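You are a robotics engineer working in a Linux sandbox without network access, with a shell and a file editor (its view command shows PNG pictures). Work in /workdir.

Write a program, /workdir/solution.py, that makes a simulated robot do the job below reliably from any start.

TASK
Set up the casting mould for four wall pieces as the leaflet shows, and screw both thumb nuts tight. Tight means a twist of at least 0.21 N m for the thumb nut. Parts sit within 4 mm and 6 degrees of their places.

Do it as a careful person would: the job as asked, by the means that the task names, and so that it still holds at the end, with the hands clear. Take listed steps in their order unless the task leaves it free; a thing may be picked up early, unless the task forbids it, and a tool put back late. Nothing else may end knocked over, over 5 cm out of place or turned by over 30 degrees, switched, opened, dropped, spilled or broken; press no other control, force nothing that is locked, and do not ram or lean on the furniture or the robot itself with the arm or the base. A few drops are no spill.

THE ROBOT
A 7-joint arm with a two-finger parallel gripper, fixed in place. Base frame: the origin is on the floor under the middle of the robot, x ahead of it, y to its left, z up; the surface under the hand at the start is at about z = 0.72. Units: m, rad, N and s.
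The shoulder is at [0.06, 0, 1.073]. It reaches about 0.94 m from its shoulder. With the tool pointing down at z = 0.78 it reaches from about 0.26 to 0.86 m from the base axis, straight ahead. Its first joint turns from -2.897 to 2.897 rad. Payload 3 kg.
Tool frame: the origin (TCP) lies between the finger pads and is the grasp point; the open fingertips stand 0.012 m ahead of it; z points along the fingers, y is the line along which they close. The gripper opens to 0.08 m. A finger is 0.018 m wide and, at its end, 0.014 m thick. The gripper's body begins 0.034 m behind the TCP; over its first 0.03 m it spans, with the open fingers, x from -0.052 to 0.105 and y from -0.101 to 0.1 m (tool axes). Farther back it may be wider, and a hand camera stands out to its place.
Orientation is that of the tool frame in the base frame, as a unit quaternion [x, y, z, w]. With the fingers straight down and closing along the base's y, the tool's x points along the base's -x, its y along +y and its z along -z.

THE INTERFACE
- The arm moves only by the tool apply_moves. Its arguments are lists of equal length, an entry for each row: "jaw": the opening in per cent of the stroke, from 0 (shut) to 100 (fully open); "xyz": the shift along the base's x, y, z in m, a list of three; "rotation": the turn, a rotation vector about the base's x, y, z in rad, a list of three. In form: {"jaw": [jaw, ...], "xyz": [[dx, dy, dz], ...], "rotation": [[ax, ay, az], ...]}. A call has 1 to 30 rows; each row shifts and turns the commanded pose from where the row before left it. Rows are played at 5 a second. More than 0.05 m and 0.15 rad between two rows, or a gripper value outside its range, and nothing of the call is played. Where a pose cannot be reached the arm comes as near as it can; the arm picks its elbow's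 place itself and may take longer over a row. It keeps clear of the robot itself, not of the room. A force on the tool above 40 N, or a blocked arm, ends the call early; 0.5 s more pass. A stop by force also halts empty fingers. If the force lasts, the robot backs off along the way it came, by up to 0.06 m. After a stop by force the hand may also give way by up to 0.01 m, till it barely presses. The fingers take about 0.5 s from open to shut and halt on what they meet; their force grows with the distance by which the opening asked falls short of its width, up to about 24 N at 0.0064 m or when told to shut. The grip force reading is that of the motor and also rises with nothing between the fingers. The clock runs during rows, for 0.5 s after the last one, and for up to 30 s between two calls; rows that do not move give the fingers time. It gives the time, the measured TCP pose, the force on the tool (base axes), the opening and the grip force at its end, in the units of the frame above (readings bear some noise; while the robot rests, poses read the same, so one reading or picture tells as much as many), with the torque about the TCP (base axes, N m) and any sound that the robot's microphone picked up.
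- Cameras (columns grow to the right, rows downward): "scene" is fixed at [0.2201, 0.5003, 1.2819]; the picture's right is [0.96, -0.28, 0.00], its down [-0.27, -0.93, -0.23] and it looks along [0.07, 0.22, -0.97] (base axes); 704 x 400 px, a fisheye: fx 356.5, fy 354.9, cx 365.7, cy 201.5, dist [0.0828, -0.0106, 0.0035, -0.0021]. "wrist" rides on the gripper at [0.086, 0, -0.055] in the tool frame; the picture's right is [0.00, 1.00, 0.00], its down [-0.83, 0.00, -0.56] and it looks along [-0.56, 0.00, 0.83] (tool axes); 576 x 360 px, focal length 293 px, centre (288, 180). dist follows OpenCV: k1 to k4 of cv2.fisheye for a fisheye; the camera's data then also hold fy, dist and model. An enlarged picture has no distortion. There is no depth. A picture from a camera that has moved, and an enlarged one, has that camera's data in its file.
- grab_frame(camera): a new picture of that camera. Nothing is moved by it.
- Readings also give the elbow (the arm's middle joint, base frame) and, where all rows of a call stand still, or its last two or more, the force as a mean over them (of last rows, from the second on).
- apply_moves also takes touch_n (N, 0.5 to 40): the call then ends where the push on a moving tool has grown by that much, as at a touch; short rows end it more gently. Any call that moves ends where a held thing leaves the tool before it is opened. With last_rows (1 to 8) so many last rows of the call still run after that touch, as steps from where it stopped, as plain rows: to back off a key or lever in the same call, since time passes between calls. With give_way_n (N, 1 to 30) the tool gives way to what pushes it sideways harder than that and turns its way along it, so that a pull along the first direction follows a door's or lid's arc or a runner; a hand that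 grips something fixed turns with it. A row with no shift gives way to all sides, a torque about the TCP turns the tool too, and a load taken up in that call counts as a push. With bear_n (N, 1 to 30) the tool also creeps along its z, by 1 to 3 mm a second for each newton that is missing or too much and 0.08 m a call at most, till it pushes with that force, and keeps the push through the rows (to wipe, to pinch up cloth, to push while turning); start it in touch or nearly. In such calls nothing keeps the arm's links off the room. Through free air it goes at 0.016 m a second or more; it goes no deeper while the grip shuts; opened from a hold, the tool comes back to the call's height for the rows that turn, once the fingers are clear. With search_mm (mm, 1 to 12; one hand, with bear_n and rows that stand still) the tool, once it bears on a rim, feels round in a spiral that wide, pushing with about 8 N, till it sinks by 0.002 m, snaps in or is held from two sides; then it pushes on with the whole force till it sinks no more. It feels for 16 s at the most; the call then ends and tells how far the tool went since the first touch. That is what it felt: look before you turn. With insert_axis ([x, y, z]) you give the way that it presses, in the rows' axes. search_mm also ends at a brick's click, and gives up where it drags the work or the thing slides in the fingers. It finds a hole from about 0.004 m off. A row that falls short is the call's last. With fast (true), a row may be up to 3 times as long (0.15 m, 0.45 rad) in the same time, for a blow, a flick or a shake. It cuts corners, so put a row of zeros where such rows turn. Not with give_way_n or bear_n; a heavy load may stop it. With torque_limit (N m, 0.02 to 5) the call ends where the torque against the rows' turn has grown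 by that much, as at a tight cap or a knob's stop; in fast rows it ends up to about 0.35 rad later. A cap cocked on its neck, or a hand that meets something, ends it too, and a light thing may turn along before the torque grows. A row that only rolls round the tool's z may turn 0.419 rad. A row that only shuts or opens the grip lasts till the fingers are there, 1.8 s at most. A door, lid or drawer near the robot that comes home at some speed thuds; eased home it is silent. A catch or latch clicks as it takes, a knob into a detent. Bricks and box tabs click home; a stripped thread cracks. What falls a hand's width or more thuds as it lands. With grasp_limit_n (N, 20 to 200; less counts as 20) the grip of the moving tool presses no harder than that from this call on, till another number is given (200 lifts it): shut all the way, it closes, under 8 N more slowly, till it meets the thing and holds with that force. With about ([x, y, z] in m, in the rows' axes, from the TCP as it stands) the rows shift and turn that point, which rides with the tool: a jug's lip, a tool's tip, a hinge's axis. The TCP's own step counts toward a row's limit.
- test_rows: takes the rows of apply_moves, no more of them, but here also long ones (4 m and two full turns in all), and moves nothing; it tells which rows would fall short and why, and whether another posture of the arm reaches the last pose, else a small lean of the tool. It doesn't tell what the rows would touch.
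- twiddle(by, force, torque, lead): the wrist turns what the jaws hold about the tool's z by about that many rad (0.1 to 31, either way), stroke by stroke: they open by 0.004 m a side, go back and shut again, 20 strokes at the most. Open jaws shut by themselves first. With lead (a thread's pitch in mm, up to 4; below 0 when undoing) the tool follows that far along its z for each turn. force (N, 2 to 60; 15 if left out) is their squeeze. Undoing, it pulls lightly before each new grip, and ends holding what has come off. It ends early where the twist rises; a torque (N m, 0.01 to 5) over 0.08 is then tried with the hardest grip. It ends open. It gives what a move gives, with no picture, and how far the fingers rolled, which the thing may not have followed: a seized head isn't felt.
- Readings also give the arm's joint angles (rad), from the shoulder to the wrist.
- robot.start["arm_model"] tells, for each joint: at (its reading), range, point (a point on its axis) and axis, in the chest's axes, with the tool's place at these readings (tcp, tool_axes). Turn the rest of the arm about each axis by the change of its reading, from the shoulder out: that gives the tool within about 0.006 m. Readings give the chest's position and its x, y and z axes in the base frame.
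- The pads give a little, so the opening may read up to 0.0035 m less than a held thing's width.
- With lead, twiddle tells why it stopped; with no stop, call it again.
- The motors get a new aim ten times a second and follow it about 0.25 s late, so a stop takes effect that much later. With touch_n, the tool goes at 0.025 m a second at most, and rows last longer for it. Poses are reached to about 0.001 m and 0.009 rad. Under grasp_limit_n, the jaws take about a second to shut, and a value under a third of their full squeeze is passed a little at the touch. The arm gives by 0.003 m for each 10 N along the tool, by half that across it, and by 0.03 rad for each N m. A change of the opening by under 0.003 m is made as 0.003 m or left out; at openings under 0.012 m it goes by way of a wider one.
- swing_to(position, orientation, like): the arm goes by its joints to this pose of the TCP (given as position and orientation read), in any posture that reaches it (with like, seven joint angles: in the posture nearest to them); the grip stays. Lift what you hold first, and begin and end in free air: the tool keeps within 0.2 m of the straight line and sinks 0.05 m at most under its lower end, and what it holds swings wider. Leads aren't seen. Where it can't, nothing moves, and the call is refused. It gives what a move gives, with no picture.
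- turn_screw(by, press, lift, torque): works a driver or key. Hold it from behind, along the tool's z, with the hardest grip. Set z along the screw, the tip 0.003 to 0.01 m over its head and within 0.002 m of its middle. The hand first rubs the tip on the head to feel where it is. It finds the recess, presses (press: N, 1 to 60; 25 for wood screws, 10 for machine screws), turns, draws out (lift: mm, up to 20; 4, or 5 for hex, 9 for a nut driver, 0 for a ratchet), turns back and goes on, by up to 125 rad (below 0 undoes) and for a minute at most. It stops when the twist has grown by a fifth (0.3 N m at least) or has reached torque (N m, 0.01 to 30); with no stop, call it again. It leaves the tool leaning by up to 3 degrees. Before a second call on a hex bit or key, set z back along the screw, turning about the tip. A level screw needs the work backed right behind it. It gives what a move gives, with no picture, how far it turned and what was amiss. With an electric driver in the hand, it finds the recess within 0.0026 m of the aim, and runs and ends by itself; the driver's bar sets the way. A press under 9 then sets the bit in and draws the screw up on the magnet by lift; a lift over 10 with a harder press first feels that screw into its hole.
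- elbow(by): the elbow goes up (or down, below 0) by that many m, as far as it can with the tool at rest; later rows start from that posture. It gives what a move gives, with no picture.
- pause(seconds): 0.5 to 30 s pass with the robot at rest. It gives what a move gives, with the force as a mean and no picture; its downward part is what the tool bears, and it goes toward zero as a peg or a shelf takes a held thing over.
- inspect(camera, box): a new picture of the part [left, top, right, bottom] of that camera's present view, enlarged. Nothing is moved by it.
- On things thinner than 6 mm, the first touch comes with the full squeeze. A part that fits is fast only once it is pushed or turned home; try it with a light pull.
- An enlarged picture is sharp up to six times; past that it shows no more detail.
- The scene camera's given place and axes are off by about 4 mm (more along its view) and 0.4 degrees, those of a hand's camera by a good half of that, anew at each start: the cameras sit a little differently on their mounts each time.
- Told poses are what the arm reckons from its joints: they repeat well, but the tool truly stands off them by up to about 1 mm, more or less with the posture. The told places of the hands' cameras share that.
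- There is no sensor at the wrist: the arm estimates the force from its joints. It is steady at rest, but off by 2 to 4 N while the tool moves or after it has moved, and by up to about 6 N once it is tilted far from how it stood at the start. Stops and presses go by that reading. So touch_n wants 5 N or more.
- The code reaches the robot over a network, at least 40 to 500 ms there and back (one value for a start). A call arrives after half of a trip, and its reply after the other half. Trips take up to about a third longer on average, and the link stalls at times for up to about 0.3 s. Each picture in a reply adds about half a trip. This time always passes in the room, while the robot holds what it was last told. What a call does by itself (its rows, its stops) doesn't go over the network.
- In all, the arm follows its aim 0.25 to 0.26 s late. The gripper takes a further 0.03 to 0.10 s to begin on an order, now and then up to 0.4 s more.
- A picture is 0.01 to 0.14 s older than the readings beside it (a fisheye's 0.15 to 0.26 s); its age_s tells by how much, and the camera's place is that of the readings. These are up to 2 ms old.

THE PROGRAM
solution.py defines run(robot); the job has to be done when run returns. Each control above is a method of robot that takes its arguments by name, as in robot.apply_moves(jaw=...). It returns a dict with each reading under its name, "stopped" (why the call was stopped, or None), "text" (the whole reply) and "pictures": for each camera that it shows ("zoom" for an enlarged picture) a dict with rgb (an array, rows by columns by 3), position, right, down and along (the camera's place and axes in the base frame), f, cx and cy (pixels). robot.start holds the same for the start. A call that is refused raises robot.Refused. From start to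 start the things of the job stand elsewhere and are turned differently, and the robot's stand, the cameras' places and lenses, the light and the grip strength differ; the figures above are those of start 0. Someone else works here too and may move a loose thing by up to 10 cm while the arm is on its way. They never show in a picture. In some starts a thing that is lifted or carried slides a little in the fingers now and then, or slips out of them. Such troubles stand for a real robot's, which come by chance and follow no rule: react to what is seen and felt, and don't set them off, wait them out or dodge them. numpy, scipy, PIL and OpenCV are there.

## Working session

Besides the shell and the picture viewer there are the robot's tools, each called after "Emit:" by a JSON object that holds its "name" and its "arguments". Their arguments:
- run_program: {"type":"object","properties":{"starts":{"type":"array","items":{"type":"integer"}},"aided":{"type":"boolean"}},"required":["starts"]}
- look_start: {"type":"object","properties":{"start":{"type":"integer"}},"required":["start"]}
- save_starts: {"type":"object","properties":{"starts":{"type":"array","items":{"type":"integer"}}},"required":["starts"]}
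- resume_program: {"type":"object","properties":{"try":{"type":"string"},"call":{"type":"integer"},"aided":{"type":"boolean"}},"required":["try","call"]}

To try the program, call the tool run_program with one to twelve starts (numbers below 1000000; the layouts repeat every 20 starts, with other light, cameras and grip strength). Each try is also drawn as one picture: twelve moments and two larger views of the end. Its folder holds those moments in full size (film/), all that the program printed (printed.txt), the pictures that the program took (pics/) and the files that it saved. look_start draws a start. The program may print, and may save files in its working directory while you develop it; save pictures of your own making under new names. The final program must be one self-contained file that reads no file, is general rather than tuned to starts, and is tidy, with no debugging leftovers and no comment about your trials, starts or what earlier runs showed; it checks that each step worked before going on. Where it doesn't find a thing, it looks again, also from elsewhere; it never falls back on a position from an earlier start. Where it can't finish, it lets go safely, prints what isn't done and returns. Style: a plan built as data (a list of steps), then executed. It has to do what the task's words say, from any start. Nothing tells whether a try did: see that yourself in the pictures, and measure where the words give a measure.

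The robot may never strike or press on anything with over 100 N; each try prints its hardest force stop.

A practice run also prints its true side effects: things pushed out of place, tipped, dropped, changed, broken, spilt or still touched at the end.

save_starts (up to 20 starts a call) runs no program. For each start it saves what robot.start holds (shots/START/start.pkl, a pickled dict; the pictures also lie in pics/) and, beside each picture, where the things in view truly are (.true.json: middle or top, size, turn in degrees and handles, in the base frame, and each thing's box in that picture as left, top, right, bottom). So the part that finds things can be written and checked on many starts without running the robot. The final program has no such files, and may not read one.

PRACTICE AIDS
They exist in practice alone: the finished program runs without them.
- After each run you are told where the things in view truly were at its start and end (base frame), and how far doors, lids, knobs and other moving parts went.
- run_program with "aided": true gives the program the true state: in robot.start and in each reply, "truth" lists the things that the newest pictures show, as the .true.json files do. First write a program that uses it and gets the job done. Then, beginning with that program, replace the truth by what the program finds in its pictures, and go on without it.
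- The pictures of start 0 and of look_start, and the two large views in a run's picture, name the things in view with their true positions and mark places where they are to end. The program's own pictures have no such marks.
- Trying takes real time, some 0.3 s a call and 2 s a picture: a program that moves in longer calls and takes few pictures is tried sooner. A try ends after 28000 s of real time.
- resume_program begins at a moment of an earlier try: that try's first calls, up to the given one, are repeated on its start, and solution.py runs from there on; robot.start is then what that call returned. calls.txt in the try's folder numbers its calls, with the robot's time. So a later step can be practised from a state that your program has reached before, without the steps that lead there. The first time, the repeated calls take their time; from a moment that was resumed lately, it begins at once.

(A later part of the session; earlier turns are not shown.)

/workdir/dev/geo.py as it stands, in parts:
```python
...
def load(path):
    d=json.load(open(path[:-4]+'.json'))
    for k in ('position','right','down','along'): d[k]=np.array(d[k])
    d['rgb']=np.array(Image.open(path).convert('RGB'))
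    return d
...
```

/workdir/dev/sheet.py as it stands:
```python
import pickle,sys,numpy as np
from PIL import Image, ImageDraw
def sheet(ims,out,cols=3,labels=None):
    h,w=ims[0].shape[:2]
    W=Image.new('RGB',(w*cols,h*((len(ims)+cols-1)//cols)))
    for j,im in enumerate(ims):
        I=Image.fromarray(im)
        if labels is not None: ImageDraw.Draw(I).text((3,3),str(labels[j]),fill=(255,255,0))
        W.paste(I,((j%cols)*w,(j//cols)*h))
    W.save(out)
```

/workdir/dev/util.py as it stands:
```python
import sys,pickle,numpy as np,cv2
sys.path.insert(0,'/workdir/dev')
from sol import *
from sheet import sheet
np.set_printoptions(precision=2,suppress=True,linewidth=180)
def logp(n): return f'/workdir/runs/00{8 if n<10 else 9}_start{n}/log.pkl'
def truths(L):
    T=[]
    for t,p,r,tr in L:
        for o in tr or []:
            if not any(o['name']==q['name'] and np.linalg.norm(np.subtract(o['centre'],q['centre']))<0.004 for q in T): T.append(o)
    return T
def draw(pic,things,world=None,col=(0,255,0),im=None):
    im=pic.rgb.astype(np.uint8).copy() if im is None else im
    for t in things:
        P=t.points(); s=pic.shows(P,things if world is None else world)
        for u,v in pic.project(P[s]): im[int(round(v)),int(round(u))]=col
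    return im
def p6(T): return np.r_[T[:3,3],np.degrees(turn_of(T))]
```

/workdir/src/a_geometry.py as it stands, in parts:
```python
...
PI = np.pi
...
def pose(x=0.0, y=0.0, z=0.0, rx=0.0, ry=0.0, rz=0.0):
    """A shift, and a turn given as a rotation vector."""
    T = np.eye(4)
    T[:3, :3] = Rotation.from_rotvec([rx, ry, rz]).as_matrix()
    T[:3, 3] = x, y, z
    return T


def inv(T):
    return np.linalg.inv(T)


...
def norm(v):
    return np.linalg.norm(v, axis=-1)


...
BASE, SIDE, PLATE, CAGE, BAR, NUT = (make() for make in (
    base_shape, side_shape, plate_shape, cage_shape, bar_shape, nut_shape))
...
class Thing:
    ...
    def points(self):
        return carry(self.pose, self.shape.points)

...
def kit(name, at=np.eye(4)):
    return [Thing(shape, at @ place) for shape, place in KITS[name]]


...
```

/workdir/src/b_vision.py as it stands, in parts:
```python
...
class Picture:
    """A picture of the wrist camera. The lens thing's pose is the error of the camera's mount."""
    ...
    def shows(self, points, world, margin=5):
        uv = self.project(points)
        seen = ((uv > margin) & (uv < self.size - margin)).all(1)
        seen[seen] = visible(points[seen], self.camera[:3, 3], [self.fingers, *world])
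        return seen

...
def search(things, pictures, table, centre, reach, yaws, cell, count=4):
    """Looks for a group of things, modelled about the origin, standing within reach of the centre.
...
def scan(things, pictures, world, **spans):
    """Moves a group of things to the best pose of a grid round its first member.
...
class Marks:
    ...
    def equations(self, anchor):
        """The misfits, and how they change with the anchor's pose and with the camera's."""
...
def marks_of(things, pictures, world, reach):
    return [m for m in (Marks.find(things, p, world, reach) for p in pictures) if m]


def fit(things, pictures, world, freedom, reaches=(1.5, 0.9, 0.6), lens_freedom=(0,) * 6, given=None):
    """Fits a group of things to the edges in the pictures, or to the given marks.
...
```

View /tmp/s.png

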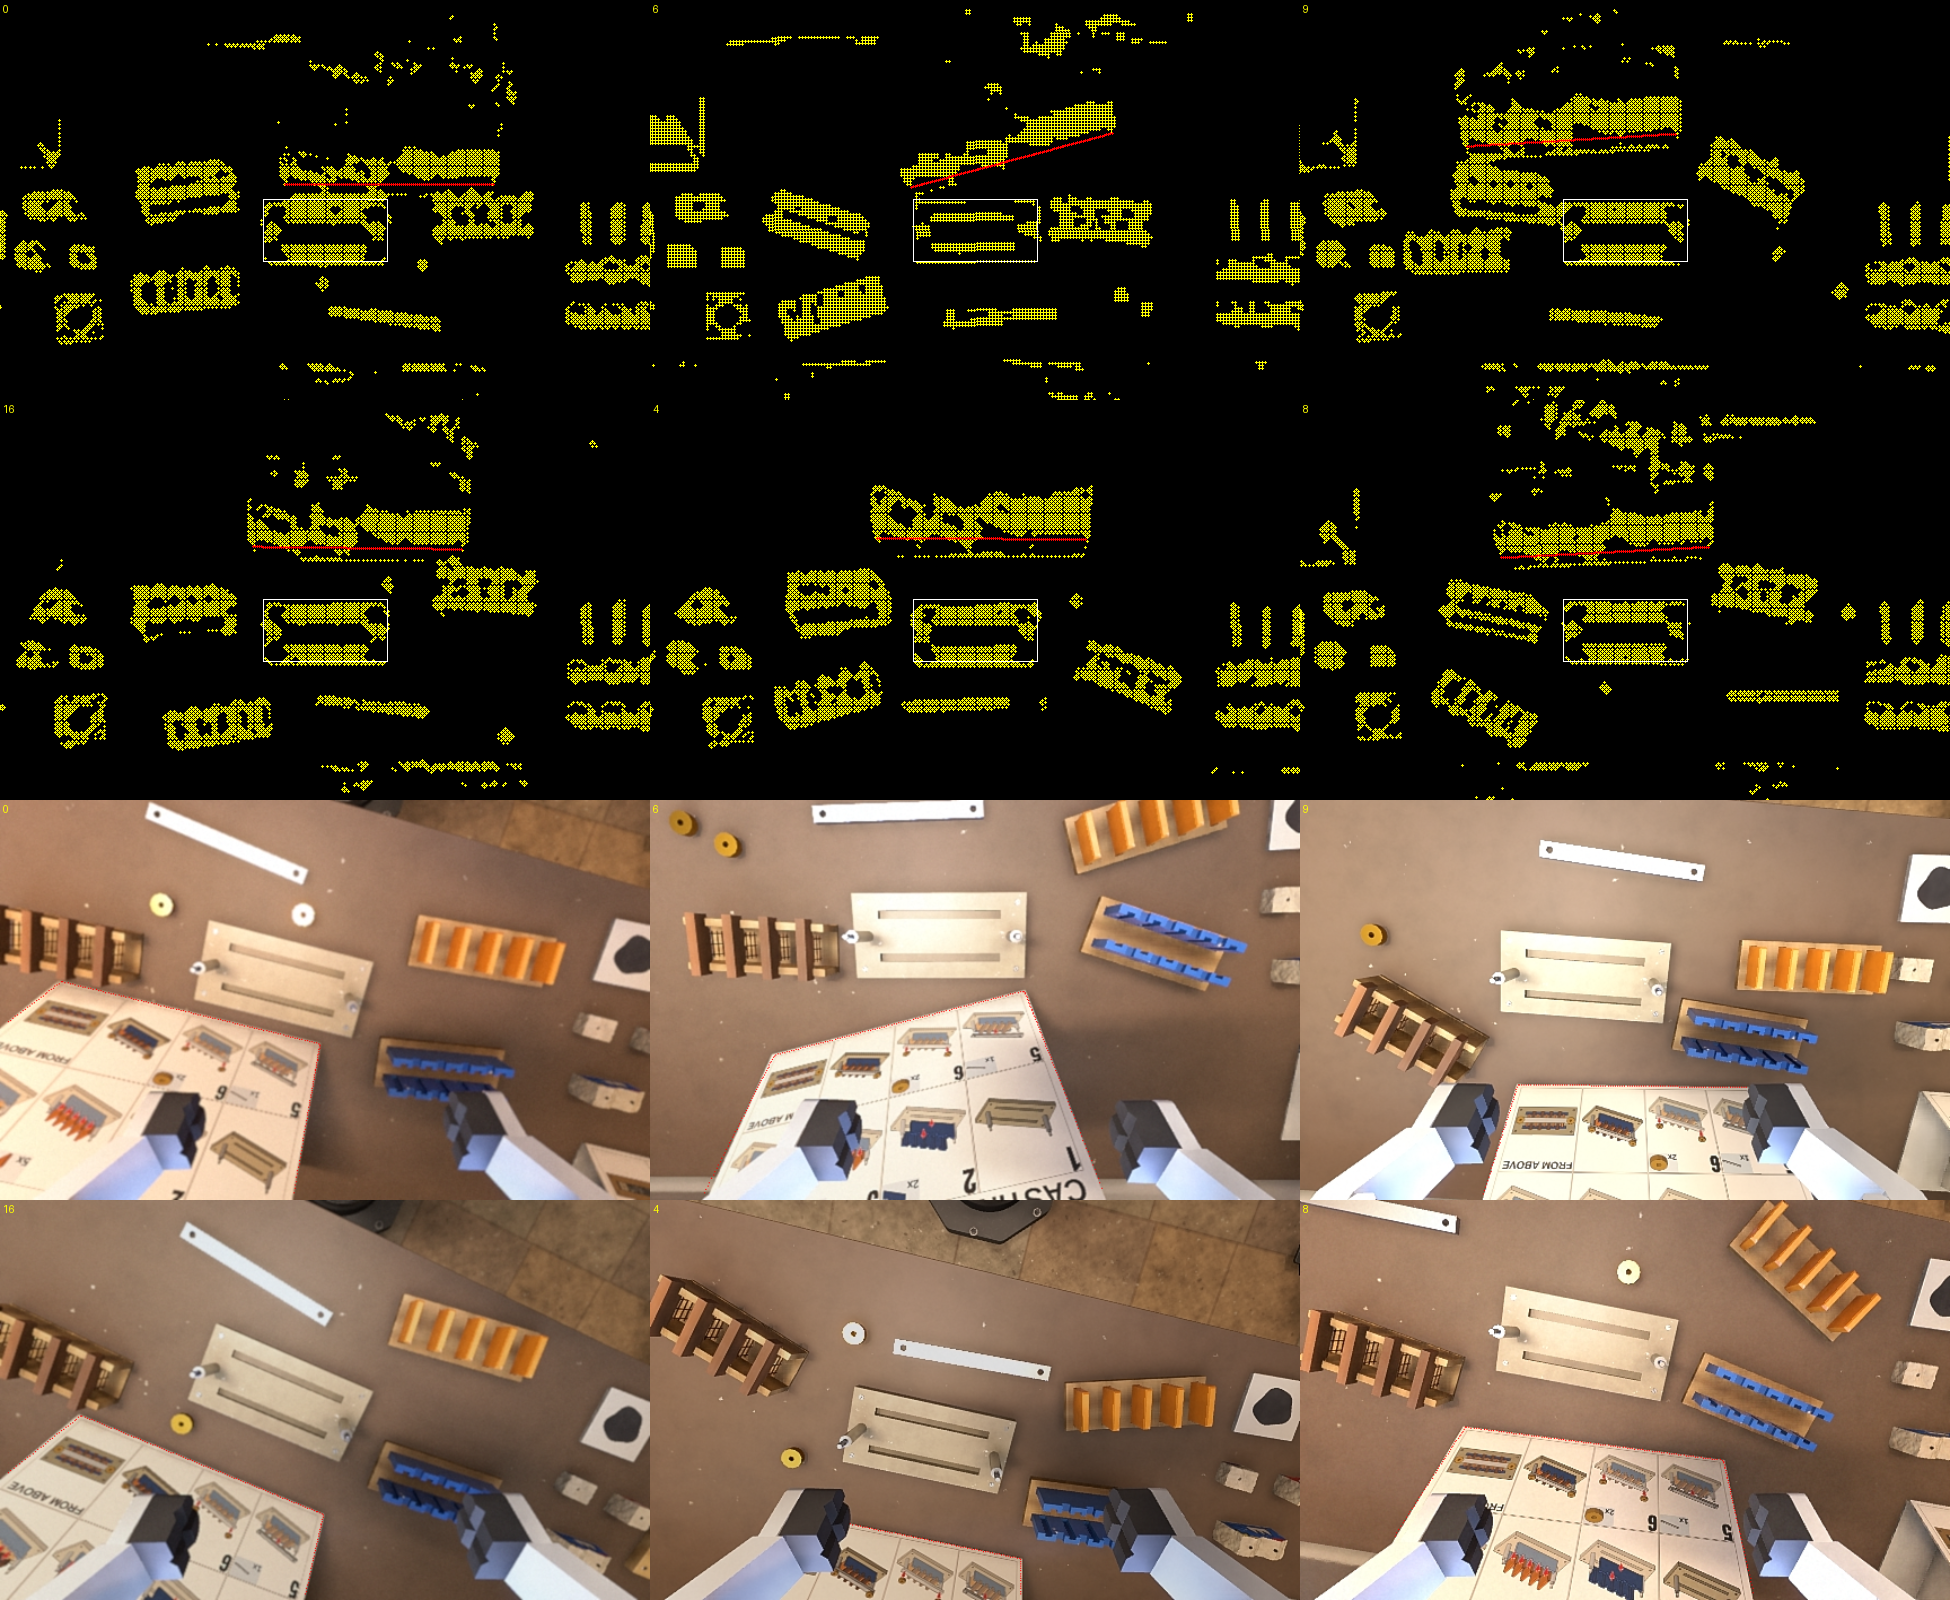

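```bash
cd /workdir/dev; cat > t_cal.py <<'EOF'
from util import *
import time
lay=pickle.load(open('lay.pkl','rb'))
names={'side':'mould side','plate':'mould plate','cage':'wire cage','bar':'clamp bar','nut':'thumb nut'}
for n in (0,6,9,8):
    L=pickle.load(open(f'../runs/011_start{n}/log.pkl','rb')); lens=Thing(None,np.eye(4)); T=lay[n][2]
    G={k:[Picture(p,80,lens) for t,p in L if t==k] for k in('find','cal','survey')}
    F=search(kit('base'),G['find'],720,np.array([380,0.]),(520,860),np.arange(0,PI,0.035),2.5)
    B=kit('base',F[0][1]); t0=time.time(); marks=[]
    if B[0].pose[:2,1]@B[0].pose[:2,3]<0: B[0].pose=B[0].pose@pose(rz=PI)
    for ps in [G['cal'][3*i:3*i+3] for i in range(4)]+[[p] for p in G['survey']]:
        b=[Thing(BASE,B[0].pose)]
        if ps[0].shows(b[0].points(),[]).mean()<0.7: continue
        scan(b,ps[:1],b,x=(20,2),y=(20,2),z=(9,3),rz=(.03,.015))
        s=fit(b,ps,b,(3,3,3,.01,.01,.02),(2.5,1.5,1,.6)); print('   ',round(s,2),p6(inv(B[0].pose)@b[0].pose))
        marks+=marks_of(b,ps,b,.6)
    fit(B,G['cal'],B,(10,10,2,0,0,.1),(20,8,3,1),(4,4,5,.008,.008,.008),marks)
    print(n,p6(B[0].pose),p6(lens.pose),[round(float(np.median(np.abs(m.equations(B[0].pose)[0]))),2) for m in marks])
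    P=B[0].pose; tz=P[2,3]-20
    for k in names:
        F=search(kit(k),G['survey'],tz,P[:3,3],560,np.arange(0,PI,0.035) if k!='nut' else [0,PI/12],2.5 if k!='nut' else 1.5)
        K=kit(k,F[0][1]); s=fit(K,G['survey'],K,(5,5,0,0,0,.05),(4,2.5,1.5))
        C=np.array([o['centre'][:2] for o in T if o['name']==names.get(k)])*1000
        C=C[norm(C-K[0].pose[:2,3]).argmin()] if k=='nut' else C.mean(0)
        print('    ',k,round(s,2),K[0].pose[:2,3]-C)
EOF
python t_cal.py
```

```text
    0.92 [ 2.04  3.83 -4.01 -0.    0.09  0.73]
    0.9 [ 6.06 -0.15 -4.6   0.14 -0.02  0.73]
    0.82 [-1.85 -0.54 -3.72 -0.    0.12  0.75]
    0.92 [ 2.02  1.36 -5.67  0.04  0.34  0.73]
    0.81 [ 3.28  1.04 -2.64 -0.17  0.09  0.69]
    0.84 [ 1.79  2.1  -3.45  0.1   0.1   0.69]
    0.87 [ 1.5   2.15 -4.21  0.36  0.14  0.74]
    0.88 [ 1.14  1.99 -3.5   0.1   0.01  0.67]
    0.85 [ 0.7   1.89 -5.53  0.34  0.16  0.74]
    0.83 [-0.07  1.98 -4.45  0.07  0.2   0.82]
    0.92 [-0.97  0.77 -4.07 -0.17  0.31  0.75]
    0.78 [-0.42  1.92 -6.01  0.16 -0.12  0.52]
0 [409.63 466.72 740.01   0.     0.   -45.01] [ 0.61 -1.02 -5.48  0.02 -0.15  0.03] [0.26, 0.29, 0.33, 0.21, 0.37, 0.26, 0.25, 0.27, 0.15, 0.18, 0.34, 0.3, 0.22, 0.32, 0.25, 0.24, 0.12, 0.32, 0.29, 0.37]
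     side 0.83 [-0.46  0.1 ]
     plate 0.76 [-0.7   0.17]
     cage 0.84 [-0.84  0.03]
     bar 0.83 [-1.02  0.22]
     nut 0.84 [-0.53 -0.06]
    0.95 [ 0.37 -4.96  0.62  0.22  0.46 -0.06]
    0.96 [ 7.74 -3.08 -0.05  0.58 -0.07 -0.04]
    0.89 [  2.17 -12.77   0.47  -0.17   0.24  -0.01]
    0.92 [-0.79 -5.22 -1.55  0.18  0.62 -0.24]
    0.97 [ 4.28 -0.94  6.46  0.1   0.23 -0.15]
    0.98 [ 0.41 -0.47  3.1   0.48  0.15 -0.18]
    0.9 [-1.23 -0.77  0.17  0.58  0.4  -0.09]
    0.97 [-1.95 -2.73  2.34  0.16  0.26 -0.13]
    0.86 [-3.29 -4.06 -0.21  0.27  0.59 -0.09]
    0.98 [-3.54 -5.3  -0.54  0.05  0.51 -0.07]
    0.91 [-3.99 -7.77 -4.07  0.04  0.49 -0.16]
    0.93 [-3.24 -7.71 -5.21  0.28  0.17 -0.23]
6 [570.57 -58.94 740.45   0.     0.   -89.97] [-1.39 -0.86 -1.52  0.32 -0.69 -0.16] [0.2, 0.29, 0.24, 0.22, 0.37, 0.32, 0.24, 0.38, 0.24, 0.21, 0.38, 0.4, 0.17, 0.2, 0.28, 0.11, 0.31, 0.14, 0.22, 0.28]
     side 0.84 [0.03 1.18]
     plate 0.74 [0.01 1.18]
     cage 0.9 [1.1  1.18]
     bar 0.88 [0.91 0.19]
     nut 0.8 [1.59 0.79]
    0.94 [-1.44  0.33 -3.12  0.07 -0.15  0.38]
    0.95 [-2.84 -1.6  -3.04 -0.02 -0.16  0.44]
    0.91 [-3.05  1.9  -3.21  0.16  0.11  0.42]
    0.91 [-0.79 -1.46 -3.    0.19  0.05  0.53]
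    0.99 [-1.84 -0.88 -4.84  0.07  0.    0.53]
    0.92 [-0.73  0.13 -4.61  0.14 -0.06  0.52]
    0.89 [-1.5  -0.52 -6.36  0.35  0.24  0.56]
    0.98 [-0.54 -0.43 -2.22  0.08 -0.09  0.46]
    0.96 [-0.31 -0.53 -3.68  0.13 -0.    0.49]
    0.99 [-0.11  0.21 -2.16  0.11 -0.04  0.47]
    0.98 [-0.55 -0.71 -0.99 -0.12  0.11  0.49]
    0.91 [-0.25  1.67 -3.36  0.21  0.06  0.46]
9 [481.47 395.63 740.62   0.    -0.   -45.02] [ 0.77  2.6  -3.13  0.12  0.2  -0.11] [0.16, 0.24, 0.27, 0.17, 0.22, 0.29, 0.16, 0.29, 0.21, 0.16, 0.3, 0.3, 0.1, 0.13, 0.21, 0.12, 0.16, 0.11, 0.1, 0.2]
     side 0.88 [ 0.73 -0.38]
     plate 0.85 [ 0.56 -0.29]
     cage 0.94 [ 0.82 -0.71]
     bar 0.83 [ 0.41 -0.44]
     nut 0.85 [ 0.7 -1. ]
    0.95 [ 0.66 -2.97  1.06 -0.15 -0.07 -0.96]
    0.97 [-2.26 -4.46  0.58  0.13  0.18 -0.9 ]
    0.91 [-0.63 -0.23  0.92  0.13 -0.1  -0.92]
    0.91 [ 1.06 -2.95  0.75 -0.05  0.2  -0.89]
    0.96 [-0.03 -6.31  2.41 -0.2   0.07 -0.96]
    0.96 [ 0.03 -4.87  0.88 -0.07  0.02 -0.94]
    0.89 [ 0.15 -4.32  0.41  0.07  0.08 -0.9 ]
    0.96 [ 0.91 -3.78  0.6  -0.08 -0.01 -0.96]
    0.94 [ 1.49 -3.19  1.17 -0.07  0.1  -0.95]
    0.99 [ 1.09 -2.42  0.89  0.    0.06 -0.9 ]
    0.98 [ 0.51 -1.88  2.43 -0.28  0.12 -0.96]
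    0.89 [ 0.98 -0.87  0.64  0.04 -0.12 -0.99]
8 [ 467.75 -338.97  741.11    0.     -0.   -134.9 ] [ 2.1  -0.16  0.18 -0.17  0.    0.11] [0.15, 0.27, 0.29, 0.22, 0.22, 0.39, 0.15, 0.34, 0.23, 0.19, 0.28, 0.28, 0.37, 0.1, 0.11, 0.1, 0.18, 0.1, 0.11, 0.16]
     side 0.91 [1.16 0.52]
     plate 0.79 [0.81 0.78]
     cage 0.93 [0.85 0.17]
     bar 0.85 [ 1.17 -0.48]
     nut 0.86 [0.63 0.51]
```

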